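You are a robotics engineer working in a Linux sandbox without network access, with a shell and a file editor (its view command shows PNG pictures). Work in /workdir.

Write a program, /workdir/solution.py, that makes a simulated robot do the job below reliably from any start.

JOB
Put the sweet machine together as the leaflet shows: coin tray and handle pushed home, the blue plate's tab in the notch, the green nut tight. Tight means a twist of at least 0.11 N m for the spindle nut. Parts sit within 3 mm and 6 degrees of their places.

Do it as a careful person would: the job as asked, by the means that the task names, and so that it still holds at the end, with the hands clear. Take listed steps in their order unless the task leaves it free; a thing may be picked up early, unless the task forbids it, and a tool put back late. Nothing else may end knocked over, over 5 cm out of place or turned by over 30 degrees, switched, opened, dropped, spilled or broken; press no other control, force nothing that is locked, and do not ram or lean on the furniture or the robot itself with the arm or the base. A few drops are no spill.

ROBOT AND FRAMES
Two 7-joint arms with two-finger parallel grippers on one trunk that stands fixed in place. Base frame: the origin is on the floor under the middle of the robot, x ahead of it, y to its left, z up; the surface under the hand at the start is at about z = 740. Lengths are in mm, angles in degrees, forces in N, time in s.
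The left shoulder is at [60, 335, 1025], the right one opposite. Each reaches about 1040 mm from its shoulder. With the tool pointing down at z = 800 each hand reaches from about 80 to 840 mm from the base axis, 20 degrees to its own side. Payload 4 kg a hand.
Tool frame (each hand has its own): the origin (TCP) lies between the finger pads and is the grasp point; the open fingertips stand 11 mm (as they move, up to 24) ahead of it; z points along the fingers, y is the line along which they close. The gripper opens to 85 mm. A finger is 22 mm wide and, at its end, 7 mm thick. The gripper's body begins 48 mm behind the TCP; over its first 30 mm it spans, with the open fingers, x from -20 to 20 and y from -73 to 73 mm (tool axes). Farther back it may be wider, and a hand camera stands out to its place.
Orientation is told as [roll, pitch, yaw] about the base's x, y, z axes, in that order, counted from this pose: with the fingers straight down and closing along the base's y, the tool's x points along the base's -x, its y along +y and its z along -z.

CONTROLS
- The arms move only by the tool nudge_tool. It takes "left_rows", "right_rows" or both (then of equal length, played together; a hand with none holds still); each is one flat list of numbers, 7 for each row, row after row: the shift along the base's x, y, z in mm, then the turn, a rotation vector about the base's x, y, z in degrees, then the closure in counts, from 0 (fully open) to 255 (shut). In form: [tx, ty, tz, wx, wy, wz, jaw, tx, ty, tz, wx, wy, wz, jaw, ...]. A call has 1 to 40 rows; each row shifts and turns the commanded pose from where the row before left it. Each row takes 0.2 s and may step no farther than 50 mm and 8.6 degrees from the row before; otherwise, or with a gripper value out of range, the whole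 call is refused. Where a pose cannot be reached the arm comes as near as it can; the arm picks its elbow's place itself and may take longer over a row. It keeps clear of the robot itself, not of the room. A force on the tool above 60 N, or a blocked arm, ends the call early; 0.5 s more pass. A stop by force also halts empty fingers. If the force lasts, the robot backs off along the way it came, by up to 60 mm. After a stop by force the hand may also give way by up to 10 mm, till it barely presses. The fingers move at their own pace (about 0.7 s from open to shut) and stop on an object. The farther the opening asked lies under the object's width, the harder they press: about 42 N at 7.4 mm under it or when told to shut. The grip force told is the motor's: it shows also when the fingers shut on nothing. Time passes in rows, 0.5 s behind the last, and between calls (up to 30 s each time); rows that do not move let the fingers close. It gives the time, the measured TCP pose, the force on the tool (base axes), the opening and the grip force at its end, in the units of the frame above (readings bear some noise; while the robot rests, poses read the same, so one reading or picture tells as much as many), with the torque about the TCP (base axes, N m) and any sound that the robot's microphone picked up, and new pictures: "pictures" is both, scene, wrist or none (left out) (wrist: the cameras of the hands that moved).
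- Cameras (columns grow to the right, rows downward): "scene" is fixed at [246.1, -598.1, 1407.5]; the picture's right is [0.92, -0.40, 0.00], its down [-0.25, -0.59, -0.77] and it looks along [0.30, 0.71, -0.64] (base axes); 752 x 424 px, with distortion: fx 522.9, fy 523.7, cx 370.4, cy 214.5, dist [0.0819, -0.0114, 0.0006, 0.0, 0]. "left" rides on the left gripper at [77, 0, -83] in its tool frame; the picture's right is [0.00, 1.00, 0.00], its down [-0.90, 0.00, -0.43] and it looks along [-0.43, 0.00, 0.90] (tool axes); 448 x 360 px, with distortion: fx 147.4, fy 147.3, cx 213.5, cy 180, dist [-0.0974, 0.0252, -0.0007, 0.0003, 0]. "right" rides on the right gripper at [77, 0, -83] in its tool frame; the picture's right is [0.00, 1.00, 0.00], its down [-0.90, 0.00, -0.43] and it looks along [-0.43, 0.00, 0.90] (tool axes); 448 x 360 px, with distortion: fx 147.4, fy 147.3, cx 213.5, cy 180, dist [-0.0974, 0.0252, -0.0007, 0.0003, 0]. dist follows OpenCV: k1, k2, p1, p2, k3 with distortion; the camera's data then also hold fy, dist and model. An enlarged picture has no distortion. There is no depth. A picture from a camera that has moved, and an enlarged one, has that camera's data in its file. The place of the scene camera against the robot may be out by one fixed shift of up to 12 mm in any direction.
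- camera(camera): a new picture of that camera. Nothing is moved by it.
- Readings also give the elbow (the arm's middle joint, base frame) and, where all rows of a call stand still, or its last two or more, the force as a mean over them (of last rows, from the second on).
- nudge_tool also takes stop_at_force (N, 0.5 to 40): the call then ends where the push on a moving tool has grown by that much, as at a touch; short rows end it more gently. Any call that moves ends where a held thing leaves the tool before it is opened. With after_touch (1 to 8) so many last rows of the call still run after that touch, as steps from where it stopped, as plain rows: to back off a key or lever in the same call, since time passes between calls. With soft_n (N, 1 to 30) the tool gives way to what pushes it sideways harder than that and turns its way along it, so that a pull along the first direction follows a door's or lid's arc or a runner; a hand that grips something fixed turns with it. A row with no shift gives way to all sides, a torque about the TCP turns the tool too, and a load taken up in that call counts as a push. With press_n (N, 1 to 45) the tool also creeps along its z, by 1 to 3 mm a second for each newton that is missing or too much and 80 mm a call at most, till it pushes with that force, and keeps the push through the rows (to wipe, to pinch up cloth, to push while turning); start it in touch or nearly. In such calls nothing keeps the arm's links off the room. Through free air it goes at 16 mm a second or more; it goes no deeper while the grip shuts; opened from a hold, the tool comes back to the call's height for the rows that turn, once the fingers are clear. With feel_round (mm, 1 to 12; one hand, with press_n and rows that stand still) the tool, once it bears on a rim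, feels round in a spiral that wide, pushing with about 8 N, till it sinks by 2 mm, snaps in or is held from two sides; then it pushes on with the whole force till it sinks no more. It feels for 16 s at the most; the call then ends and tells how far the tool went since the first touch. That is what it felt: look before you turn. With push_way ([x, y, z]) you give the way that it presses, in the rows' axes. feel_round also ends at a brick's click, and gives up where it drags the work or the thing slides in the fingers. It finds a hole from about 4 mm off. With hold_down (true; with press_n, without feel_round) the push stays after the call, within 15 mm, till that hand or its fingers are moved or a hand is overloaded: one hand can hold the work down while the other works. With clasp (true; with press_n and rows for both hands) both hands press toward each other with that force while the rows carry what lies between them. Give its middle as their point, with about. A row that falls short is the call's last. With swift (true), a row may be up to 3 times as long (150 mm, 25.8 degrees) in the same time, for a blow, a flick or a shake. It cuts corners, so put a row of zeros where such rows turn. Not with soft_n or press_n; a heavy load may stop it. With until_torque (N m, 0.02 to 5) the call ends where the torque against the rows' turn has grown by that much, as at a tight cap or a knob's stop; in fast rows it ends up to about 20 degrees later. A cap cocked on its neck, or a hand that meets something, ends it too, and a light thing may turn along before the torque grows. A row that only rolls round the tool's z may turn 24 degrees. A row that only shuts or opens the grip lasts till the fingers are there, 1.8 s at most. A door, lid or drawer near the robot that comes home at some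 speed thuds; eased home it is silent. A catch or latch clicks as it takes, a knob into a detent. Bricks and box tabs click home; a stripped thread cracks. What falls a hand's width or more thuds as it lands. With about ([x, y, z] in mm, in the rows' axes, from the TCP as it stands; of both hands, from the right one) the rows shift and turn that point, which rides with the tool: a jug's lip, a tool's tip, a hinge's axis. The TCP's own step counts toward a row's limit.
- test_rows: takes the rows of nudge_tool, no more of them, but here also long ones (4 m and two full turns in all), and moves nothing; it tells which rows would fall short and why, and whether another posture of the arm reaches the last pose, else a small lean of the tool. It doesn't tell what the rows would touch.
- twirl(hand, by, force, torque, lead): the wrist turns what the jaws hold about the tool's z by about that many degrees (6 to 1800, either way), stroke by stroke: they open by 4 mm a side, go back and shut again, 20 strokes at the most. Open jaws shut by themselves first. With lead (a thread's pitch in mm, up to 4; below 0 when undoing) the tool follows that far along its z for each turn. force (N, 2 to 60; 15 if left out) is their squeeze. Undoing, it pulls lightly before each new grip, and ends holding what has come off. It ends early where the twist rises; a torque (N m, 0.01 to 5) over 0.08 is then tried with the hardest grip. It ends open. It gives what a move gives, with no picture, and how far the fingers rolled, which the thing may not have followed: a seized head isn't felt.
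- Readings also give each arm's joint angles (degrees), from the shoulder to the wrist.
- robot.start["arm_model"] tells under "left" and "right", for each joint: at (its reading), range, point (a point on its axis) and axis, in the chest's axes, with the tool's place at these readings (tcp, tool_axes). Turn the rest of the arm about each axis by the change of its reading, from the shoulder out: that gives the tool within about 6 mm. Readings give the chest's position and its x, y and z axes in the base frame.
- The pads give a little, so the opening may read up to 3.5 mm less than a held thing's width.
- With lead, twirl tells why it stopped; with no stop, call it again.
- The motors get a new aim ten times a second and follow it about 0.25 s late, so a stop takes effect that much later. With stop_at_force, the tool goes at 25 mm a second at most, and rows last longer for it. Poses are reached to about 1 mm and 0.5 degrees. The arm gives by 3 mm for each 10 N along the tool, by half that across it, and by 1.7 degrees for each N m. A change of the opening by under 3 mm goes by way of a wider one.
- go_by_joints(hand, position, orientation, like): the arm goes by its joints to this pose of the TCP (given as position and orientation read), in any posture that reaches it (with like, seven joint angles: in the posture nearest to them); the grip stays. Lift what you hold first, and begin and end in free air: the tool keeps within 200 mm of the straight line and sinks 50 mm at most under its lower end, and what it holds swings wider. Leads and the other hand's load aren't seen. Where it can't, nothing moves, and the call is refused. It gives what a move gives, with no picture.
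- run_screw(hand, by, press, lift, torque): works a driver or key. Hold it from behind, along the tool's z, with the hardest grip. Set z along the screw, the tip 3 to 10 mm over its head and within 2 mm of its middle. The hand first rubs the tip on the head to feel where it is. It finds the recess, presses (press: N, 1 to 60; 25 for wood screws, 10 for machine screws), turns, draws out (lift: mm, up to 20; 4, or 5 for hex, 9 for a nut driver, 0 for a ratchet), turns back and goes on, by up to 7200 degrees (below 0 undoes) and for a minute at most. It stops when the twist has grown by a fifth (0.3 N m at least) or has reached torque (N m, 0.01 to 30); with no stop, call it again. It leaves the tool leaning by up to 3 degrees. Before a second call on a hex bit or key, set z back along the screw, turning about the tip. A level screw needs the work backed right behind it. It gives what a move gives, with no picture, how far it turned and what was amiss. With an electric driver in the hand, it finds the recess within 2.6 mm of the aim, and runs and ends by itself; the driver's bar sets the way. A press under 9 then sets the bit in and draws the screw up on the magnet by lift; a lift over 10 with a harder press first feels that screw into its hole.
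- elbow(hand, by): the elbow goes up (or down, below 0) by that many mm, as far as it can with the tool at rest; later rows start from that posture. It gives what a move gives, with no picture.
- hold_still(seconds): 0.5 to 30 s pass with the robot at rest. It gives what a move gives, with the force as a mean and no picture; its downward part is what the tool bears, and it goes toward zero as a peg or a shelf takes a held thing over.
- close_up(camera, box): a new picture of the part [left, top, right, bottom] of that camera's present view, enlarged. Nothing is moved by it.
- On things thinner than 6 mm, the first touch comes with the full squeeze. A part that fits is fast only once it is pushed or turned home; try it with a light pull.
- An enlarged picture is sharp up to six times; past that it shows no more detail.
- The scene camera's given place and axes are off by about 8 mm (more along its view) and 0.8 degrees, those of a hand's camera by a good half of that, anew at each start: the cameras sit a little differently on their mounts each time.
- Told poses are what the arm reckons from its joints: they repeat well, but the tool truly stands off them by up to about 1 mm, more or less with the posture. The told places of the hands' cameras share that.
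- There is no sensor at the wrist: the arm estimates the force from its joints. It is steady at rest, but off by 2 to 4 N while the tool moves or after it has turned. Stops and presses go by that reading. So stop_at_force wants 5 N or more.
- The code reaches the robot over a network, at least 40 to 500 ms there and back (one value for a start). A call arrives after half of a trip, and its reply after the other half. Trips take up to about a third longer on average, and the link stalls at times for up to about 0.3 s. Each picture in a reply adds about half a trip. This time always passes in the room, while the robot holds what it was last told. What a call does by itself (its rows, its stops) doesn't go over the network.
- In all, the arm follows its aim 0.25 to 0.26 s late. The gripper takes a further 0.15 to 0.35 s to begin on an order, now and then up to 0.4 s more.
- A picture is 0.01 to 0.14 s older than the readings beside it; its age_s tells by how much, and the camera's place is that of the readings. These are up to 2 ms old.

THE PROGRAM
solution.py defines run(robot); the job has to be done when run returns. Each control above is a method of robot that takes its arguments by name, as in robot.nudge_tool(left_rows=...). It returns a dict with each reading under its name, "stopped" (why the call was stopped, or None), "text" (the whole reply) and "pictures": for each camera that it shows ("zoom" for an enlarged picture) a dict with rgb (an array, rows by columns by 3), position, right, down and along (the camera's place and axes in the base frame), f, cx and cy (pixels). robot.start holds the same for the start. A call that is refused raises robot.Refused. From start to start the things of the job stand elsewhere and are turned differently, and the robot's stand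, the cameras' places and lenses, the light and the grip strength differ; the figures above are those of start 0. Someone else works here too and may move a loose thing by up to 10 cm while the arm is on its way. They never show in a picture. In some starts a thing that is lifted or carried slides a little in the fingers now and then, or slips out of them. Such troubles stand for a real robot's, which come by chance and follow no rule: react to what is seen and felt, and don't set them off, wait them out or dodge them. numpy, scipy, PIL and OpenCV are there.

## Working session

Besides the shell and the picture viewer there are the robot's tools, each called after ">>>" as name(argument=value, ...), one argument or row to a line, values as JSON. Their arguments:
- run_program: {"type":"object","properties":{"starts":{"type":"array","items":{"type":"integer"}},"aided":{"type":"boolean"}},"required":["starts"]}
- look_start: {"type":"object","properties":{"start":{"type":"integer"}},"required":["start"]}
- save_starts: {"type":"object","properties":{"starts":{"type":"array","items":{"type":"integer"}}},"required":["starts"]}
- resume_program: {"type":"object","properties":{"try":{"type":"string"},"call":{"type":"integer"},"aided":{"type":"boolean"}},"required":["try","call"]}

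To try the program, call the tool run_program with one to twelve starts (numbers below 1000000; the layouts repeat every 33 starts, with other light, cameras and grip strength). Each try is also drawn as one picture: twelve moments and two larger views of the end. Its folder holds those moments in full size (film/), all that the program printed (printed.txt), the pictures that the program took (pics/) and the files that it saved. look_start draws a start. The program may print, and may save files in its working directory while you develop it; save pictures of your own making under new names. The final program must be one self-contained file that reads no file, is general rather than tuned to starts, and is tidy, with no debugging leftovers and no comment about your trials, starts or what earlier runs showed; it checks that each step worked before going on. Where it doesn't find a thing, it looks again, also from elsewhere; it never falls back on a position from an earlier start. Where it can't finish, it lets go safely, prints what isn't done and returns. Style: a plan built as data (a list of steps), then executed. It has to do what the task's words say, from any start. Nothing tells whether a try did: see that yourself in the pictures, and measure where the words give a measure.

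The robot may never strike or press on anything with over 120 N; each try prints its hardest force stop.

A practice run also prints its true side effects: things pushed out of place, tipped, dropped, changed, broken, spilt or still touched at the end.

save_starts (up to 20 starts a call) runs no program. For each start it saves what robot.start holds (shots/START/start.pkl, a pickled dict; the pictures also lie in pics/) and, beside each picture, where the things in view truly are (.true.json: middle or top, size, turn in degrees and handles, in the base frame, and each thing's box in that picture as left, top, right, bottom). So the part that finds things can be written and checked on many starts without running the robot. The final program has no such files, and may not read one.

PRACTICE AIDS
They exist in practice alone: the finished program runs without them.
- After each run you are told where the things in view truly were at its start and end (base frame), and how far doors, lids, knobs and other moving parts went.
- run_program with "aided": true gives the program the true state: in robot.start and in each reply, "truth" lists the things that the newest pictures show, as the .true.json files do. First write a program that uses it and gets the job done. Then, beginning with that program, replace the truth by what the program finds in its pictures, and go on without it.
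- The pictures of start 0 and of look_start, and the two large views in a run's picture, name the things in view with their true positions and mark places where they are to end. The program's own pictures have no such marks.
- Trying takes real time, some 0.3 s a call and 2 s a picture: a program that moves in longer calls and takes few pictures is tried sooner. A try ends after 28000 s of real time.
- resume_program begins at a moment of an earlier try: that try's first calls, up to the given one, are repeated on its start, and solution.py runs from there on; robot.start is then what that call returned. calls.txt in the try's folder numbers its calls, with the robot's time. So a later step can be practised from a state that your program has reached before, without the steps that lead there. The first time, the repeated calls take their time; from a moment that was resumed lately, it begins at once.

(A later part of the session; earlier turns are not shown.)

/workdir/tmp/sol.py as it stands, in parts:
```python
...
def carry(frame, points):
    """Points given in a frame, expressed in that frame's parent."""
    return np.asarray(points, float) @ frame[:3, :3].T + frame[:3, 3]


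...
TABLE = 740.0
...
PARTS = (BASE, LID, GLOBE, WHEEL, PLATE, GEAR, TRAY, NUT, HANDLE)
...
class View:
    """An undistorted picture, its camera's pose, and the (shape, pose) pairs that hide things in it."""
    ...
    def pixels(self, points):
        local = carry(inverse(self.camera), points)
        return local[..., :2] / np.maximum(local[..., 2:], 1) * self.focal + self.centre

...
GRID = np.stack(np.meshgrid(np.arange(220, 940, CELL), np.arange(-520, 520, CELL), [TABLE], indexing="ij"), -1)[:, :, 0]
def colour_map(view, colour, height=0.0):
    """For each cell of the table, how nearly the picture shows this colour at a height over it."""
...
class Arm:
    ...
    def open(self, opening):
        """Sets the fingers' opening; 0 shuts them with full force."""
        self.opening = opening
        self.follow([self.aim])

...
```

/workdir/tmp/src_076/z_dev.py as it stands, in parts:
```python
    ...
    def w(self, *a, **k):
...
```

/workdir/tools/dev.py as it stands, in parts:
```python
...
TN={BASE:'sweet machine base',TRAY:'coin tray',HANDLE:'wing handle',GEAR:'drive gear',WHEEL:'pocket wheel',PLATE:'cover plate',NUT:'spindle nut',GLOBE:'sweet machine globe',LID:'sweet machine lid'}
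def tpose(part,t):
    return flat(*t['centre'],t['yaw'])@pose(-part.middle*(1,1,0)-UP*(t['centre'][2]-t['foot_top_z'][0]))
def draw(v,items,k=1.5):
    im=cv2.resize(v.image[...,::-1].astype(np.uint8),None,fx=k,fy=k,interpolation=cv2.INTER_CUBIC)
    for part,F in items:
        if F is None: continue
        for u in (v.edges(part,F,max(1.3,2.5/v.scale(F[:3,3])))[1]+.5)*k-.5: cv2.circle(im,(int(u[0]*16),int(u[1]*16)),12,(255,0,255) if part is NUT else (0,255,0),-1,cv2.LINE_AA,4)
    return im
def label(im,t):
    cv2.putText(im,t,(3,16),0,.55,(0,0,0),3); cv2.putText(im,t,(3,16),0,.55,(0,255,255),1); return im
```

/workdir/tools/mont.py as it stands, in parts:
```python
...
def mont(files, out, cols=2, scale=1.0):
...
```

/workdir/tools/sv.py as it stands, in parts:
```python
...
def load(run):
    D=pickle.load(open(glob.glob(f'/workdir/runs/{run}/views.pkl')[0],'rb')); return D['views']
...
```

```bash
cd /workdir && cat src/c_vision.py
```

```text
# ---------------------------------------------------------------- seeing

Sighting = namedtuple("Sighting", "score frame")
NOTHING = Sighting(0.0, None)
SURE, CERTAIN = 0.72, 0.85

# How far a pose may be from its guess: along x, y, z and about x, y, z.
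ON_TABLE = (20, 20, 0.3, 0.02, 0.02, 20)
UPRIGHT = (20, 20, 6, 0.02, 0.02, 20)
PERCHED = (20, 20, 8, 8, 8, 20)
ON_SPINDLE = (0.15, 0.15, 5, 2, 2, 20)
ON_RIM = (1, 1, 5, 2, 2, 20)
IN_FRONT = (0.5, 5, 0.1, 1, 0.1, 0.5)
HELD_LEVEL = (3, 0.5, 0.02, 0.02, 0.02, 1)
HELD_TIPPED = (3, 0.5, 0.02, 0.02, 5, 1)
HELD_ANYHOW = (3, 0.5, 3, 0.7, 5, 8)
MOUNT_PLAY = (5, 5, 8, 0.6, 0.6, 0.6)


class View:
    """An undistorted picture, its camera's pose, and the (shape, pose) pairs that hide things in it."""

    def __init__(self, picture, mount, screens=()):
        self.image = cv2.GaussianBlur(picture["rgb"].astype(np.float32), (0, 0), 0.8)
        self.focal, self.centre = picture["f"], np.array([picture["cx"], picture["cy"]]) - 0.5
        self.camera = camera_pose(picture) @ mount
        self.screens = list(screens)

    def pixels(self, points):
        local = carry(inverse(self.camera), points)
        return local[..., :2] / np.maximum(local[..., 2:], 1) * self.focal + self.centre

    def scale(self, points):
        """Pixels per mm near these points."""
        return self.focal / max(np.mean(carry(inverse(self.camera), points)[..., 2]), 1)

    def on_level(self, pixels, height):
        rays = (pixels - self.centre) / self.focal @ self.camera[:3, :2].T + self.camera[:3, 2]
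        return self.camera[:3, 3] + rays * (height - self.camera[2, 3]) / rays[..., 2:]

    def within(self, pixels):
        return np.all((pixels > 3) & (pixels < np.array(self.image.shape[1::-1]) - 4), -1)

    def shows(self, points):
        shown = self.within(self.pixels(points))
        for shape, frame in self.screens:
            back = inverse(frame)
            shown &= ~hidden_by(shape, carry(back, points), carry(back, self.camera[:3, 3]))
        return shown

    def edges(self, part, frame, pitch=1.3, coarse=False):
        """Points on a part's edges in sight, their pixels and the unit vectors across them."""
        eye = carry(inverse(frame), self.camera[:3, 3])
        points, along = visible_edges(part.bulk if coarse else part.shape, eye, pitch, part.opaque)
        points, ahead = carry(frame, points), carry(frame, points + 0.1 * along)
        shown = self.shows(points)
        pixels = self.pixels(points[shown])
        return points[shown], pixels, unit(self.pixels(ahead[shown]) - pixels)[:, ::-1] * (1, -1)

    def nearest_edges(self, pixels, across, reach):
        """How far across each pixel the likeliest edge lies, and how distinct it is (0 to 1)."""
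        steps = np.arange(-int(reach) - 3, int(reach) + 4)
        lines = pixels[:, None] + steps[:, None] * across[:, None]
        along = across[:, None, ::-1] * (1, -1)
        profile = np.mean([sample(self.image, lines + side * along) for side in (-1.5, 0, 1.5)], 0)
        slope = length(profile[:, 2:] - profile[:, :-2]) / 2
        before, here, after = slope[:, :-2], slope[:, 1:-1], slope[:, 2:]
        peaks = (here > before) & (here >= after) & (here > 2.5)
        peaks &= here > 0.3 * cv2.dilate(slope, np.ones((1, 9)))[:, 1:-1]
        curvature = np.minimum(before - 2 * here + after, -1e-6)
        offsets = np.where(peaks, steps[2:-2] + 0.5 * (before - after) / curvature, 0)
        chosen = np.arange(len(pixels)), np.argmax(peaks * here / (here + 10) * np.exp(-(offsets / reach) ** 2), 1)
        return offsets[chosen], (peaks * here / (here + 6))[chosen]

    def edge_field(self, shrink):
        """For each pixel of a shrunk copy, a complex number: an edge's distinctness and twice its angle."""
        image = np.sqrt(cv2.resize(self.image, None, fx=shrink, fy=shrink, interpolation=cv2.INTER_AREA))
        field = np.sum((cv2.Sobel(image, -1, 1, 0) + 1j * cv2.Sobel(image, -1, 0, 1)) ** 2, -1)
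        return field / (np.abs(field) + 6)


def camera_pose(picture):
    axes = Rotation.from_matrix(np.transpose([picture["right"], picture["down"], picture["along"]]))
    return pose(picture["position"], axes.as_rotvec(degrees=True))


def sample(image, pixels):
    return cv2.remap(image, pixels.astype(np.float32), None, cv2.INTER_LINEAR, borderMode=cv2.BORDER_REPLICATE)


def shifted(pivot, change):
    """The motion that shifts and turns a pivot frame by six numbers in its own axes."""
    return pivot @ pose(change[:3], change[3:6]) @ inverse(pivot)


def alignment(field, pixels, across):
    """For each pixel, from -1 to 1, how nearly an edge field runs as expected there."""
    found = sample(np.dstack([field.real, field.imag]), pixels[None])[0] @ (1, 1j)
    return (found * (across @ (1, -1j)) ** 2).real


def agreement(view, part, frame):
    """How well the picture bears out a part's edges, in place and in direction; about 1 where it is right."""
    points, pixels, across = view.edges(part, frame)
    if len(points) < 30:
        return 0.0
    tolerance, shrink = max(0.8, 0.5 * view.scale(points)), min(1.0, 1 / view.scale(points))
    offsets, weights = view.nearest_edges(pixels, across, tolerance)
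    in_place = (weights > 0) & (np.abs(offsets) < tolerance)
    in_direction = alignment(view.edge_field(shrink), (pixels + 0.5) * shrink - 0.5, across)
    return float(np.mean(in_place + in_direction) / 2 / part.clarity)


def rough_shifts(views, part, guess):
    """The level shift of a part and the sideways shift of the camera that best explain where views show the part."""
    seen = [best(slide(view, part, [guess], 40) + [Sighting(0.0, guess)]).frame for view in views]
    slopes = np.vstack([np.hstack([np.eye(2), -view.camera[:2, :2]]) for view in views])
    return np.linalg.lstsq(slopes, np.ravel([(frame - guess)[:2, 3] for frame in seen]), rcond=None)[0]


def fit(views, part, guess, spread, reaches, pivot=None):
    """Moves a guessed pose onto the pictures' edges, searching ever less far (reaches, in mm).

    With twelve numbers in spread, the last six let the camera move on its mount.
    Gives the pose and all the numbers' changes.
    """
    pivot = pose(guess[:3, 3]) if pivot is None else pivot
    stiffness = 1 / np.square(spread, dtype=float)
    change = np.zeros(len(spread))
    if len(spread) > 6:
        change[[0, 1, 6, 7]] = rough_shifts(views, part, guess)

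    def placed(view, numbers):
        frame = shifted(pivot, numbers) @ guess
        return inverse(shifted(view.camera, numbers[6:])) @ frame if len(numbers) > 6 else frame

    for reach in reaches:
        equations = []
        for view in views:
            frame = placed(view, change)
            points, pixels, across = view.edges(part, frame, max(1.3, reach / 1.5))
            if len(points) < 10:
                return guess, 0 * change
            scale = view.scale(points)
            span = max(1.5, reach * scale)
            offsets, weights = view.nearest_edges(pixels, across, span)
            own = carry(inverse(frame), points)
            slopes = [np.sum((view.pixels(carry(placed(view, change + step), own)) - pixels) * across, 1) / 0.01
                      for step in 0.01 * np.eye(len(change))]
            equations.append((np.transpose(slopes) / span, offsets / span, weights * (span / scale / 0.5) ** 2))
        slopes, offsets, weights = joined(equations)
        step = 0 * change
        for width in (0.6, 0.6, 0.6, 0.3, 0.3, 0.3, 0.3):
            weighted = slopes.T * weights / (1 + ((offsets - slopes @ step) / width) ** 2) ** 2
            step = np.linalg.solve(weighted @ slopes + np.diag(stiffness), weighted @ offsets - stiffness * change)
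        change = change + step
    return shifted(pivot, change) @ guess, change


def best(sightings):
    return max(sightings, key=lambda sighting: sighting.score, default=NOTHING)


def best_fit(view, part, guesses, spread, pivot=None):
    frames = [fit([view], part, guess, spread, reaches, pivot)[0]
              for guess in guesses for reaches in ((3, 2, 1.3, 0.8, 0.5), (1, 0.7, 0.5))]
    return best(Sighting(agreement(view, part, frame), frame) for frame in frames)


def slide(view, part, guesses, reach):
    """Slides each guessed pose level, up to reach, to where its edges match; the best come first."""
    middle = carry(guesses[0], part.middle)
    shrink = min(1.0, 0.8 / view.scale(middle))
    span = int(reach * view.scale(middle) * shrink) + 1
    windows = np.lib.stride_tricks.sliding_window_view(np.pad(view.edge_field(shrink), span), (2 * span + 1,) * 2)
    found = []
    for guess in guesses:
        _, pixels, across = view.edges(part, guess, part.size / 12, coarse=shrink > 0.7)
        if len(pixels) >= 20:
            columns, rows = np.minimum((pixels * shrink).astype(int), np.array(windows.shape[1::-1]) - 1).T
            match = np.tensordot((across @ (1, -1j)) ** 2, windows[rows, columns], 1).real / len(pixels)
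            shift = (np.array(cv2.minMaxLoc(np.ascontiguousarray(match))[3]) - span) / shrink
            middle = carry(guess, part.middle)
            moved = view.on_level(view.pixels(middle) + shift, middle[2])
            found.append(Sighting(match.max(), pose(moved - middle) @ guess))
    return sorted(found, key=lambda sighting: -sighting.score)


def likeliest(view, part, guesses):
    """The few guessed poses whose edges match best where they are."""
    shrink = min(1.0, 0.8 / view.scale(guesses[0][:3, 3]))
    field = view.edge_field(shrink)

    def match(guess):
        _, pixels, across = view.edges(part, guess, part.size / 15)
        if not len(pixels):
            return 0
        return np.sum(alignment(field, (pixels + 0.5) * shrink - 0.5, across)) / (len(pixels) + 20)

    return sorted(guesses, key=match)[-4:]


def turned(part, frame, swing, about):
    """A pose, turned in small steps up to swing either way about the upright through a point of the part."""
    pivot, swing = pose(carry(frame, about)), min(swing, 180 if 5 < lean_of(frame) < 175 else part.period / 2)
    yaws = np.unique(np.linspace(-swing, swing, max(7, int(swing / 3.7) + 1)))
    return [shifted(pivot, (0, 0, 0, 0, 0, yaw)) @ frame for yaw in yaws]


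def recognise(view, part, guess, reach, spread=ON_TABLE, swing=180):
    """Finds a part that is up to reach from a guessed pose and turned from it by up to swing."""
    rough = slide(view, part, turned(part, guess, swing, part.middle), reach)
    guesses = [again.frame for first in rough[:3] for again in slide(view, part, [first.frame], reach / 3)]
    found = best_fit(view, part, guesses, spread)
    if part.lookalikes and found.score > 0.6:
        return best_fit(view, part, [found.frame @ other for other in part.lookalikes], spread)
    if part is BASE and swing > 45 and found.score:
        quarters = facing_right(view, found.frame)
        return best_fit(view, part, quarters, spread) if len(quarters) == 1 else NOTHING
    if part is LID and found.score and 5 < lean_of(found.frame) < 90:
        return found if chrome_at(view, carry(found.frame, [KNOB_TOP]))[0] > 0 else NOTHING
    return found


def recognise_perched(view, part, guesses, swing=180):
    """Finds a part that may lie tilted on something, though never in the table; so free a fit counts a little less."""
    found = best(recognise(view, part, guess, 15, PERCHED, swing) for guess in guesses)
    if found.score < CERTAIN:
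        return NOTHING
    middle, sunk = carry(found.frame, part.middle), max(TABLE - carry(found.frame, part.skin)[:, 2].min(), 0)
    surfaced = view.on_level(view.pixels(middle), middle[2] + sunk)
    return Sighting(0.9 * found.score, pose(surfaced - middle) @ found.frame)


def chrome_at(view, points):
    """For each point, 1 where the picture shows chrome, -1 where it shows something else, 0 where it is hidden."""
    red, green, _ = sample(view.image, view.pixels(points)[None])[0].T + 8
    return view.shows(points) * np.where((green > 0.68 * red) & (green < 1.17 * red), 1, -1)


def gleam(view, frame):
    """How much brighter the handle's top is all over than the table at its ends and in its corners, as a logarithm."""
    marks = np.array([(-14, -8, 16), (0, -8, 16), (14, -8, 16), (0, 3, 16), (0, 10, 16),
                      (-30, -8, 8), (30, -8, 8), (0, 21, 8), (-16, 9, 8), (16, 9, 8)])
    pixels = view.pixels(carry(frame, marks[:, None] + [(-2, 0, 0), (0, 0, 0), (2, 0, 0)]))
    top, beside = np.sort(np.log(sample(view.image, pixels)[..., 2] + 8).mean(1).reshape(2, -1))
    return top[0] - beside[-2]


def facing_right(view, frame):
    """Of a base pose's four quarter turns, those that best have chrome on the front and none in the notch."""
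    quarters = np.array([frame @ flat(yaw=yaw) for yaw in range(0, 360, 90)])
    marks = np.array([(-3, 51.4, RING_TOP + 0.1), (3, 51.4, RING_TOP + 0.1), (-20, -64.1, 55), (20, -64.1, 55)])
    votes = []
    for quarter in quarters:
        facing = unit(carry(inverse(quarter), view.camera[:3, 3]) - marks[2])[1] < -0.2
        votes.append(chrome_at(view, carry(quarter, marks)) @ (-1, -1, facing, facing))
    return quarters[np.equal(votes, max(votes))]


CELL = 4.0
GRID = np.stack(np.meshgrid(np.arange(220, 940, CELL), np.arange(-520, 520, CELL), [TABLE], indexing="ij"), -1)[:, :, 0]


def colour_map(view, colour, height=0.0):
    """For each cell of the table, how nearly the picture shows this colour at a height over it."""
    def tones(points):
        pixels = view.pixels(points)
        red, green, blue = np.moveaxis(np.log(sample(view.image, pixels) + 8), -1, 0)
        return np.stack([green, red - green, blue - green], -1), view.within(pixels)

    tone, inside = tones(GRID + height * UP)
    ahead = inside & (np.abs(GRID[..., 0] - 540) < 140) & (np.abs(GRID[..., 1] - 50) < 200)
    if not ahead.any():
        return np.zeros(inside.shape)
    tone = tone - np.median(tone[ahead], 0)
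    low, high = np.transpose(colour)
    return inside * np.prod(1 - ramp(np.maximum(low - tone, tone - high), 0, np.array([0.2, 0.07, 0.07])), -1)


def ring_mean(cells, inner, outer):
    """For each cell, the mean over those between two distances from it."""
    steps = CELL * np.arange(-int(outer / CELL), int(outer / CELL) + 1)
    distances = np.hypot(steps, steps[:, None])
    ring = (distances >= inner) & (distances <= outer)
    return cv2.filter2D(cells.astype(float), -1, ring / ring.sum(), borderType=cv2.BORDER_CONSTANT)


def candidates(view, part, rests, cells):
    """Poses at the patches among these cells that have the part's colour and about its outline, likeliest first."""
    likeness, bare = colour_map(view, part.colour, part.middle[2]), colour_map(view, BARE, part.middle[2])
    core = (0, 0.8 * part.radius) if part.opaque else (0.7 * part.radius, 1.1 * part.radius)
    ring = 1.1 * part.size, 1.3 * part.size + 10
    patches = ring_mean(likeness, *core) * (1 - ring_mean(likeness, *ring)) ** 2 * (0.3 + ring_mean(bare, *ring))
    peaks = (patches == cv2.dilate(patches, np.ones((int(1.5 * part.radius / CELL) | 1,) * 2))) & (patches > 0.03)
    peaks &= cells & (ring_mean(bare, 0, part.size + 70) > 0.08)
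    found = []
    for cell in np.argwhere(peaks)[np.argsort(-patches[peaks])[:4 if part.size > 50 else 10]]:
        guesses = [guess for rest in rests for guess in turned(part, pose(GRID[tuple(cell)]) @ rest, 180, part.middle)]
        found += [Sighting(first.score * patches[tuple(cell)] ** 0.3, first.frame)
                  for first in slide(view, part, guesses, 0.7 * part.size)[:1]]
    return sorted(found, key=lambda sighting: -sighting.score)
```

```bash
cd /workdir && cat src/d_arm.py; cat tools/sv.py; cat tools/build.sh; cat tools/ed.py
```

```text
# ---------------------------------------------------------------- the arms

class Trouble(Exception):
    """Something that a step needs did not come about."""


UPPER_ARM, FOREARM, WRIST_TO_TCP = 420.8, 314.4, 309.5
NEAREST, FARTHEST = 265.0, 722.0
FELL_SHORT = "the arm fell short"


def raised(frame, height):
    return pose(height * UP) @ frame


def at_height(frame, height):
    return raised(frame, height - frame[2, 3])


def heading_of(tool):
    """How far a tool is turned about the upright, whatever its lean."""
    return np.degrees(np.arctan2(tool[1, 0] + tool[0, 1], tool[0, 0] - tool[1, 1]))


def between(start, goal, step, winding=None, turn_step=7.5):
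    """Tool poses along a straight line; on the way the tool turns about the upright by winding."""
    winding = wrap(heading_of(goal) - heading_of(start)) if winding is None else winding
    shift, lean = goal[:3, 3] - start[:3, 3], turn_of(flat(yaw=-winding) @ goal @ inverse(start))
    rows = int(max(length(shift) / step, np.hypot(winding, length(lean)) / turn_step)) + 1
    return [flat(*(start[:3, 3] + share * shift), share * winding) @ pose(turn=share * lean) @ pose(turn=turn_of(start))
            for share in np.arange(1, rows + 1) / rows]


class Arm:
    """One arm with its hand and camera: tool is the measured pose, aim the commanded one."""

    def __init__(self, robot, side):
        self.robot, self.side, self.outward = robot, side, 1 if side == "left" else -1
        self.shoulder = np.array([60.0, 335.0 * self.outward, 1025.0])
        self.rest = pointing((470, 490 * self.outward, 1010))
        self.note(robot.start)
        self.aim, self.opening = self.tool, self.gap
        self.lens = robot.start["pictures"][side]
        self.bracket, self.mount = inverse(self.tool) @ camera_pose(self.lens), np.eye(4)

    def note(self, reply):
        turn = Rotation.from_euler("xyz", reply[self.side + "_orientation"], degrees=True)
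        self.tool = pose(reply[self.side + "_position"], turn.as_rotvec(degrees=True)) @ pose(turn=(0, 180, 0))
        self.gap, self.joints = reply[self.side + "_finger_gap"], reply[self.side + "_joint angles"]
        self.twist, self.roll = reply[self.side + "_ft_torque"][2], self.outward * self.joints[6]

    def wrist(self, tool):
        """From the shoulder to the middle of the wrist."""
        return tool[:3, 3] - WRIST_TO_TCP * tool[:3, 2] - self.shoulder

    def bearing(self, tool):
        x, y, _ = self.wrist(tool)
        return np.degrees(np.arctan2(y, x))

    def strain(self, tool):
        """How awkward a pose is for the arm; infinite where it is out of reach."""
        wrist = self.wrist(tool)
        distance, bearing = length(wrist), self.bearing(tool)
        roll = abs(wrap(heading_of(tool) - bearing))
        if not NEAREST < distance < FARTHEST or roll > 145 or wrist[0] < 120:
            return np.inf
        slope = np.arcsin(wrist[2] / distance) - np.arccos(
            (FOREARM ** 2 + distance ** 2 - UPPER_ARM ** 2) / (2 * FOREARM * distance))
        bend = np.degrees(np.arccos(tool[:3, 2] @ (np.cos(slope) * around(bearing) + np.sin(slope) * UP)))
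        if bend > 108:
            return np.inf
        stretch = ramp(distance, 670, FARTHEST) + ramp(distance, 330, NEAREST)
        return stretch + ramp(roll, 60, 145) ** 2 + ramp(bend, 20, 0)

    def within_reach(self, tool):
        """The pose, shifted level as far as is needed to bring it within the arm's length."""
        x, y, z = self.wrist(tool)
        limits = np.sqrt(np.maximum(np.array([NEAREST, FARTHEST]) ** 2 - z ** 2, 0))
        return pose((np.clip(np.hypot(x, y), *limits) - np.hypot(x, y)) * around(self.bearing(tool))) @ tool

    def windings(self, goal):
        """The two ways to turn to a goal's heading; first that which leaves the last joint nearer its middle."""
        roll = -self.outward * (self.joints[6] + 0.5 * self.joints[4]) + self.bearing(self.tool) - self.bearing(goal)
        short = wrap(heading_of(goal) - heading_of(self.aim))
        return sorted((short, short - np.copysign(360, short)), key=lambda winding: abs(roll + winding))

    def rows(self, start, path):
        jaw = int(np.clip(round(3 * (85 - self.opening)), 0, 255))
        return {self.side + "_rows": [
            float(number) for before, after in zip([start] + path, path)
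            for number in (*(after[:3, 3] - before[:3, 3]), *turn_of(after @ inverse(before)), jaw)]}

    def can_follow(self, path):
        stride = len(path) // 40 + 1
        return "every row is in reach" in self.robot.test_rows(**self.rows(self.aim, path[::-stride][::-1]))

    def follow(self, path, **options):
        """Goes through tool poses, a row for each; gives why it stopped early, if it did."""
        for first in range(0, len(path), 40):
            piece = path[first:first + 40]
            reply = self.robot.nudge_tool(**self.rows(self.aim, piece), **options)
            self.note(reply)
            left_over = inverse(self.tool) @ piece[-1]
            astray = "out of reach" in reply["text"] or length(left_over[:3, 3]) > 15 or length(turn_of(left_over)) > 6
            self.aim = self.tool if reply["stopped"] or astray else piece[-1]
            if reply["stopped"] or astray:
                return reply["stopped"] or FELL_SHORT
        return None

    def move(self, goal, step=20, **options):
        return self.follow(between(self.aim, goal, step) + [goal], **options)

    def is_wound(self):
        return max(abs(self.joints[2]), abs(self.joints[4])) > 75

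    def unwind(self):
        """Goes up into free air and stretches the wrist there, so that all joints can come back to their middles."""
        high = at_height(self.aim, max(TABLE + 330, self.aim[2, 3]))
        self.follow([self.within_reach(tool) for tool in between(self.aim, high, 25)])
        self.note(self.robot.go_by_joints(hand=self.side, position=[650, 335 * self.outward, 1125],
                                          orientation=[0, 50, 180], like=[0, 10, 0, 105, 0, 20, 0]))
        self.aim = self.tool

    def settle(self, goal, way):
        """Comes up to a pose in free air along a way, and again with less left over to the side."""
        for _ in range(3):
            run_up = [pose(-back * way) @ goal for back in (4, 2, 0, 0)]
            stopped = self.follow(between(self.aim, run_up[0], 5) + run_up)
            if stopped not in (None, FELL_SHORT):
                raise Trouble(stopped)
            left_over = goal[:3, 3] - self.tool[:3, 3]
            self.aim = pose(-left_over) @ goal
            if length(np.cross(left_over, way)) < 0.5:
                break

    def open(self, opening):
        """Sets the fingers' opening; 0 shuts them with full force."""
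        self.opening = opening
        self.follow([self.aim])

    def look(self, bounds, screens):
        picture = self.robot.close_up(camera=self.side, box=[float(edge) for edge in bounds])["pictures"]["zoom"]
        return View(picture, self.mount, [(finger_shape(self.gap, 1.5), self.tool), *screens])

    def look_wide(self):
        height, width = self.lens["rgb"].shape[:2]
        return self.look((self.lens["cx"] - 0.325 * width, 0, self.lens["cx"] + 0.325 * width, 0.65 * height), ())

    def look_at(self, point, radius, screens):
        """An enlarged view of a ball around a point."""
        local = carry(inverse(self.tool @ self.bracket @ self.mount), point)
        ray, size = local[:2] / local[2], np.array(self.lens["rgb"].shape[1::-1])
        bent = ray * np.polyval([*self.lens["dist"][1::-1], 1], ray @ ray)
        half = size * np.clip(radius * self.lens["f"] / local[2] / size[1], 1 / 12, 0.4)
        middle = np.clip(bent * self.lens["f"] + (self.lens["cx"], self.lens["cy"]), half, size - half)
        return self.look((*(middle - half), *(middle + half)), screens)


# sv.py run views... : overlays of logged fits
from dev import *
PN={p.name:p for p in PARTS}
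def load(run):
    D=pickle.load(open(glob.glob(f'/workdir/runs/{run}/views.pkl')[0],'rb')); return D['views']
def view(d,skip=None):
    pic={**d['pic'],'rgb':cv2.imdecode(d['pic']['rgb'],1)}
    sc=[(finger_shape(d['gap'],1.5),d['tool'])]
    seen=skip or (d['fits'][0][0] if d['fits'] else None)
    if seen:
        sc+=[(PN[n].bulk,F) for n,F in d['frames'].items() if n!=seen and n!='globe']
        if d['load'] and d['load'][0] not in(seen,'globe'): sc.append((PN[d['load'][0]].bulk,d['tool']@d['load'][1]))
    return View(pic,d['mount'],sc)
if __name__=='__main__':
    ims=[];raw=False
    for a in sys.argv[1:]:
        if a=='raw': raw=not raw
        elif 'start' in a: V=load(a)
        else:
            for i in range(int(a.split('-')[0]),int(a.split('-')[-1])+1):
                d=V[i]; v=view(d); f=d['fits'][-1:] 
                ims.append(label(draw(v,[] if raw else [(PN[x[0]],x[2]) for x in f],1),'v%d %s'%(i,' '.join('%s %.2f'%x[:2] for x in f))))
    mont(ims,'/workdir/tmp/a.png',min(len(ims),4 if len(ims)!=6 else 3),1 if len(ims)<=6 else .8)
#!/bin/bash
cd /workdir
if [ "$1" != final ]; then cat src/[a-y]_*.py src/z_dev.py > solution.py; [ -n "$1" ] && echo -e "$1" >> solution.py
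else cat src/[a-y]_*.py | grep -v '^ *_log(' > solution.py; fi
python3 tools/names.py; rm -rf __pycache__
class F:
    def __init__(s,n): import glob; s.p=glob.glob(f'/workdir/src/{n}_*.py')[0]; s.s=open(s.p).read()
    def r(s,a,b):
        assert s.s.count(a)>=1,('missing',a); s.s=s.s.replace(a,b); s.w(); return s
    def cut(s,a,b,new):
        i=s.s.index(a); j=s.s.index(b,i+1) if b else len(s.s); s.s=s.s[:i]+new+s.s[j:]; s.w(); return s
    def w(s): open(s.p,'w').write(s.s)
```

```bash
cd /workdir/tools && cat dev.py; cat > /tmp/w.py <<'E'
from sv import *
W=pickle.load(open('/workdir/tmp/wide.pkl','rb'))
print(len(W), sorted(W)[:40])
k=sorted(W)[0]
print(len(W[k]), W[k][0].keys())
print({a:(b.shape if hasattr(b,'shape') else b) for a,b in W[k][0]['pic'].items()})
for t in W[k][0]['truth']: print({a:b for a,b in t.items() if a in('name','middle','top','size','turn')})
E
PYTHONPATH=.:$PYTHONPATH python3 /tmp/w.py | cut -c1-260 | head -40; grep -n "BARE\b" ../src/b_parts.py; grep -n "def ramp" -A4 ../src/a_geom.py; grep -n "def hand_skin" -B2 -A22 ../src/b_parts.py
```

```text
import sys,pickle,time,os,glob
sys.path[:0]=['/workdir/tools']
from mont import mont
_src=''.join(open(f).read() for f in sorted(glob.glob('/workdir/src/[a-y]_*.py')))
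open('/workdir/tmp/sol.py','w').write(_src); sys.path.insert(0,'/workdir/tmp')
from sol import *
import sol
np.set_printoptions(precision=2,suppress=True,linewidth=200)
TN={BASE:'sweet machine base',TRAY:'coin tray',HANDLE:'wing handle',GEAR:'drive gear',WHEEL:'pocket wheel',PLATE:'cover plate',NUT:'spindle nut',GLOBE:'sweet machine globe',LID:'sweet machine lid'}
def tpose(part,t):
    return flat(*t['centre'],t['yaw'])@pose(-part.middle*(1,1,0)-UP*(t['centre'][2]-t['foot_top_z'][0]))
def draw(v,items,k=1.5):
    im=cv2.resize(v.image[...,::-1].astype(np.uint8),None,fx=k,fy=k,interpolation=cv2.INTER_CUBIC)
    for part,F in items:
        if F is None: continue
        for u in (v.edges(part,F,max(1.3,2.5/v.scale(F[:3,3])))[1]+.5)*k-.5: cv2.circle(im,(int(u[0]*16),int(u[1]*16)),12,(255,0,255) if part is NUT else (0,255,0),-1,cv2.LINE_AA,4)
    return im
def label(im,t):
    cv2.putText(im,t,(3,16),0,.55,(0,0,0),3); cv2.putText(im,t,(3,16),0,.55,(0,255,255),1); return im
103 [0, 1, 2, 3, 4, 5, 6, 7, 8, 9, 10, 11, 12, 13, 14, 15, 16, 17, 18, 19, 20, 21, 22, 23, 24, 25, 26, 27, 28, 29, 33, 34, 35, 36, 37, 38, 39, 40, 41, 42]
2 dict_keys(['run', 'pic', 'truth', 'side'])
{'position': (3,), 'right': (3,), 'down': (3,), 'along': (3,), 'f': 205.3, 'cx': 224.1, 'cy': 275.8, 'age_s': 0.032, 'rgb': (225000,)}
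97:BARE = ((-0.7, 0.45), (-0.08, 0.12), (-0.1, 0.08))
83:def ramp(values, low, high):
84-    return np.clip((values - low) / (high - low), 0, 1)
85-
86-
87-# ---------------------------------------------------------------- shapes
17-
18-@lru_cache(maxsize=None)
19:def hand_skin(gap):
20-    """Points on the hand, its camera and its wrist, in the tool frame."""
21-    knuckle = 62 + gap * 11 / 85
22-    return skin(finger_shape(gap) + [
23-        bar(18, -knuckle, knuckle, -100, -56), bar(20, -42, 42, -56, -48), box(-57, -30, -18, 18, -124, -82),
24-        box(30, 100, -18, 18, -116, -82), box(0, 80, -46, 46, -172, -140), Disc(46, -260, -100)], 16)
25-
26-
27-def pointing(position=(0, 0, 0), heading=0.0, tilt=0.0):
28-    """A tool pose: the camera stands out toward the heading, and the fingers lean that way by tilt."""
29-    return flat(*position, heading) @ pose(turn=(0, -tilt, 0)) @ pose(turn=(180, 0, 0))
30-
31-
32-# Tool is where the fingers shut and hold is where they then are, both in the part's frame.
33-Grip = namedtuple("Grip", "tool hold pivot width opening cost")
34-
35-
36-def grips(tip, width, opening, headings, tilts, period=360):
37-    """Tool poses in a part's frame with the fingertips at tip; the first tilt is liked best."""
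38-    def grip(spin, heading, tilt):
39-        rise = 0.12 * abs(tilt) if abs(tilt) <= 90 else 0
40-        tool = flat(yaw=spin) @ pointing(tip + rise * UP, heading, tilt) @ flat(z=-fingertip(width))
41-        return Grip(tool, tool, flat(yaw=spin) @ flat(*tip, heading), width, opening, min(abs(tilt - tilts[0]) / 20, 1))Traceback (most recent call last):
  File "/tmp/w.py", line 7, in <module>
    for t in W[k][0]['truth']: print({a:b for a,b in t.items() if a in('name','middle','top','size','turn')})
                                                     ^^^^^^^
AttributeError: 'str' object has no attribute 'items'
```

```bash
cd /workdir/tools && cat > /tmp/w.py <<'E'
from sv import *
W=pickle.load(open('/workdir/tmp/wide.pkl','rb'))
print(sorted(W))
t=W[26][0]['truth']
for n in t: print(n, t[n])
print(W[26][0]['run'], [w['side'] for w in W[26]])
E
PYTHONPATH=.:$PYTHONPATH python3 /tmp/w.py | cut -c1-700 | head -40; diff -r ../src ../tmp/src_076 && echo same
```

```text
[0, 1, 2, 3, 4, 5, 6, 7, 8, 9, 10, 11, 12, 13, 14, 15, 16, 17, 18, 19, 20, 21, 22, 23, 24, 25, 26, 27, 28, 29, 33, 34, 35, 36, 37, 38, 39, 40, 41, 42, 43, 44, 45, 46, 47, 48, 49, 50, 51, 52, 66, 67, 68, 69, 70, 71, 72, 73, 74, 75, 76, 77, 78, 79, 80, 81, 82, 83, 84, 85, 99, 100, 101, 102, 103, 104, 105, 106, 107, 108, 109, 110, 111, 112, 113, 114, 115, 116, 117, 118, 132, 133, 134, 135, 136, 137, 138, 139, 140, 141, 142, 145, 166]
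sweet machine base {'name': 'sweet machine base', 'centre': [551.0, -32.0, 813.0], 'size': [124.0, 142.0, 145.0], 'yaw': -2.0, 'tilt': 0, 'foot_top_z': [740.0, 885.0], 'box': [75, 146, 146, 205]}
coin tray {'name': 'coin tray', 'centre': [379.0, -60.0, 753.0], 'size': [68.0, 100.0, 26.0], 'yaw': 170.0, 'tilt': 0, 'foot_top_z': [740.0, 766.0], 'box': [67, 89, 115, 124]}
wing handle {'name': 'wing handle', 'centre': [352.0, 101.0, 748.0], 'size': [44.0, 28.0, 16.0], 'yaw': 133.0, 'tilt': 0, 'foot_top_z': [740.0, 756.0], 'box': [143, 84, 162, 103]}
drive gear {'name': 'drive gear', 'centre': [704.0, -60.0, 749.0], 'size': [55.0, 55.0, 18.0], 'yaw': 89.0, 'tilt': 0, 'foot_top_z': [740.0, 758.0], 'box': [116, 201, 134, 216]}
pocket wheel {'name': 'pocket wheel', 'centre': [479.0, 121.0, 751.0], 'size': [94.0, 94.0, 22.0], 'yaw': -66.0, 'tilt': 0, 'foot_top_z': [740.0, 762.0], 'box': [149, 125, 183, 161]}
cover plate {'name': 'cover plate', 'centre': [477.0, -186.0, 747.0], 'size': [92.0, 69.0, 15.0], 'yaw': -89.0, 'tilt': 0, 'foot_top_z': [740.0, 755.0], 'box': [51, 133, 80, 156]}
sweet machine globe {'name': 'sweet machine globe', 'centre': [654.0, 144.0, 790.0], 'size': [118.0, 118.0, 100.0], 'yaw': -59.0, 'tilt': 0, 'foot_top_z': [740.0, 840.0], 'box': [152, 181, 199, 232]}
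sweet machine lid {'name': 'sweet machine lid', 'centre': [653.0, -187.0, 761.0], 'size': [122.0, 122.0, 43.0], 'yaw': -95.0, 'tilt': 0, 'foot_top_z': [740.0, 783.0], 'box': [67, 182, 103, 212]}
spindle nut {'name': 'spindle nut', 'centre': [455.0, -72.0, 748.0], 'size': [30.0, 30.0, 16.0], 'yaw': 78.0, 'tilt': 0, 'foot_top_z': [740.0, 756.0], 'box': [91, 131, 104, 143]}
square post {'name': 'square post', 'centre': [620.0, 280.0, 841.0], 'size': [16.0, 16.0, 178.0], 'yaw': -90.0, 'tilt': 0, 'foot_top_z': [752.0, 930.0], 'box': [220, 189, 230, 233]}
brass thumb nut {'name': 'brass thumb nut', 'centre': [400.0, 310.0, 748.0], 'size': [28.0, 28.0, 16.0], 'yaw': 90.0, 'tilt': 0, 'foot_top_z': [740.0, 756.0], 'box': [231, 106, 243, 118]}
post block {'name': 'post block', 'centre': [580.0, 280.0, 754.0], 'size': [70.0, 150.0, 28.0], 'yaw': -90.0, 'tilt': 0, 'foot_top_z': [740.0, 768.0], 'box': [212, 152, 237, 199]}
peg hook {'name': 'peg hook', 'centre': [467.0, 517.0, 769.0], 'size': [18.0, 74.0, 42.0], 'yaw': -90.0, 'tilt': 1, 'foot_top_z': [747.0, 791.0], 'box': [304, 125, 320, 155]}
073_start26 ['?', '?', '?', '?', '?', '?', '?']
same
```

```bash
cd /workdir/tools && cat > /tmp/w.py <<'E'
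from sv import *
W=pickle.load(open('/workdir/tmp/wide.pkl','rb'))
RIM=((-0.35,0.6),(-0.5,-0.32),(0.22,0.43))
res={}
for s in sorted(W):
    views=[View({**w['pic'],'rgb':cv2.imdecode(w['pic']['rgb'],1)},np.eye(4)) for w in W[s][:2]]
    t=W[s][0]['truth']
    try: far=max(carry(tpose(p,t[TN[p]]),p.skin)[:,0].max() for p in PARTS)
    except KeyError: far=max(carry(tpose(p,t[TN[p]]),p.skin)[:,0].max() for p in PARTS if TN[p] in t)
    like=np.max([colour_map(v,RIM,78) for v in views],0)
    band=np.abs(GRID[0,:,1]-20)<150
    rows=like[:,band].mean(1)*(GRID[:,0,0]>far)
    i=np.argmax(rows)
    j=np.argmax(rows>0.5*rows.max())
    res.setdefault(s%33,[]).append('%d: far %d %d/%d %.2f'%(s,far,GRID[j,0,0],GRID[i,0,0],rows[i]))
for k in sorted(res): print(k,' | '.join(res[k]))
E
PYTHONPATH=.:$PYTHONPATH python3 /tmp/w.py | cut -c1-200 | head -40
```

```text
0 0: far 714 740/744 1.00 | 33: far 714 744/744 1.00 | 66: far 714 748/748 1.00 | 99: far 714 752/756 1.00 | 132: far 714 748/748 1.00
1 1: far 723 732/732 1.00 | 34: far 723 740/756 1.00 | 67: far 723 736/740 1.00 | 100: far 723 744/744 1.00 | 133: far 723 748/748 1.00 | 166: far 723 736/740 1.00
2 2: far 825 220/220 0.00 | 35: far 825 828/828 0.03 | 68: far 825 220/220 0.00 | 101: far 825 220/220 0.00 | 134: far 825 828/828 0.01
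3 3: far 758 796/808 0.92 | 36: far 758 796/796 0.93 | 69: far 758 792/796 0.91 | 102: far 758 796/808 0.92 | 135: far 758 792/800 0.93
4 4: far 836 220/220 0.00 | 37: far 836 220/220 0.00 | 70: far 836 220/220 0.00 | 103: far 836 220/220 0.00 | 136: far 836 220/220 0.00
5 5: far 711 744/752 0.91 | 38: far 711 744/748 0.92 | 71: far 711 752/756 0.93 | 104: far 711 740/740 0.93 | 137: far 711 740/760 0.95
6 6: far 740 752/752 1.00 | 39: far 740 748/748 1.00 | 72: far 740 744/748 1.00 | 105: far 740 744/744 1.00 | 138: far 740 748/748 1.00
7 7: far 758 788/788 0.92 | 40: far 758 796/804 0.92 | 73: far 758 792/796 0.91 | 106: far 758 796/800 0.93 | 139: far 758 792/796 0.92
8 8: far 808 816/820 0.03 | 41: far 808 820/824 0.04 | 74: far 808 812/812 0.04 | 107: far 808 812/824 0.04 | 140: far 808 824/824 0.02
9 9: far 723 748/748 1.00 | 42: far 723 748/752 1.00 | 75: far 723 744/748 1.00 | 108: far 723 744/748 1.00 | 141: far 723 748/752 1.00
10 10: far 787 796/796 1.00 | 43: far 787 792/792 1.00 | 76: far 787 796/800 1.00 | 109: far 787 796/796 1.00 | 142: far 787 792/808 1.00
11 11: far 729 756/756 1.00 | 44: far 729 748/752 1.00 | 77: far 729 748/748 1.00 | 110: far 729 744/764 1.00
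12 12: far 782 796/800 0.93 | 45: far 782 784/784 0.92 | 78: far 782 784/796 0.92 | 111: far 782 788/804 0.91
13 13: far 823 220/220 0.00 | 46: far 823 220/220 0.00 | 79: far 823 220/220 0.00 | 112: far 823 220/220 0.00 | 145: far 823 220/220 0.00
14 14: far 775 800/800 1.00 | 47: far 775 792/796 1.00 | 80: far 775 792/796 1.00 | 113: far 775 800/808 1.00
15 15: far 835 220/220 0.00 | 48: far 835 220/220 0.00 | 81: far 835 220/220 0.00 | 114: far 835 220/220 0.00
16 16: far 808 220/220 0.00 | 49: far 808 220/220 0.00 | 82: far 808 220/220 0.00 | 115: far 808 220/220 0.00
17 17: far 779 788/788 0.91 | 50: far 779 800/800 0.93 | 83: far 779 788/804 0.89 | 116: far 779 796/800 0.88
18 18: far 732 752/752 1.00 | 51: far 732 748/748 1.00 | 84: far 732 740/744 1.00 | 117: far 732 752/752 1.00
19 19: far 778 796/796 0.91 | 52: far 778 792/796 0.88 | 85: far 778 796/796 0.89 | 118: far 778 800/808 0.89
20 20: far 729 744/744 1.00
21 21: far 725 752/756 1.00
22 22: far 732 748/748 1.00
23 23: far 751 788/788 1.00
24 24: far 816 820/824 0.05
25 25: far 734 748/752 0.93
26 26: far 730 744/744 1.00
27 27: far 815 220/220 0.00
28 28: far 814 816/828 0.07
29 29: far 833 220/220 0.00
```

```bash
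cd /workdir/tools && cat > /tmp/w2.py <<'E'
from sv import *
W=pickle.load(open('/workdir/tmp/wide.pkl','rb'))
ims=[]
for s in (2,8,26):
  for w in W[s][:2]:
    v=View({**w['pic'],'rgb':cv2.imdecode(w['pic']['rgb'],1)},np.eye(4))
    im=draw(v,[],1)
    for x in (750,800,850):
        for u in v.pixels(np.array([(x,y,TABLE+78) for y in range(-200,240,40)])): cv2.circle(im,(int(u[0]),int(u[1])),2,(0,0,255),-1)
    ims.append(label(im,str(s)))
mont(ims,'/workdir/tmp/a.png',2,1)
E
PYTHONPATH=.:$PYTHONPATH python3 /tmp/w2.py
```

```text
(no output)
```

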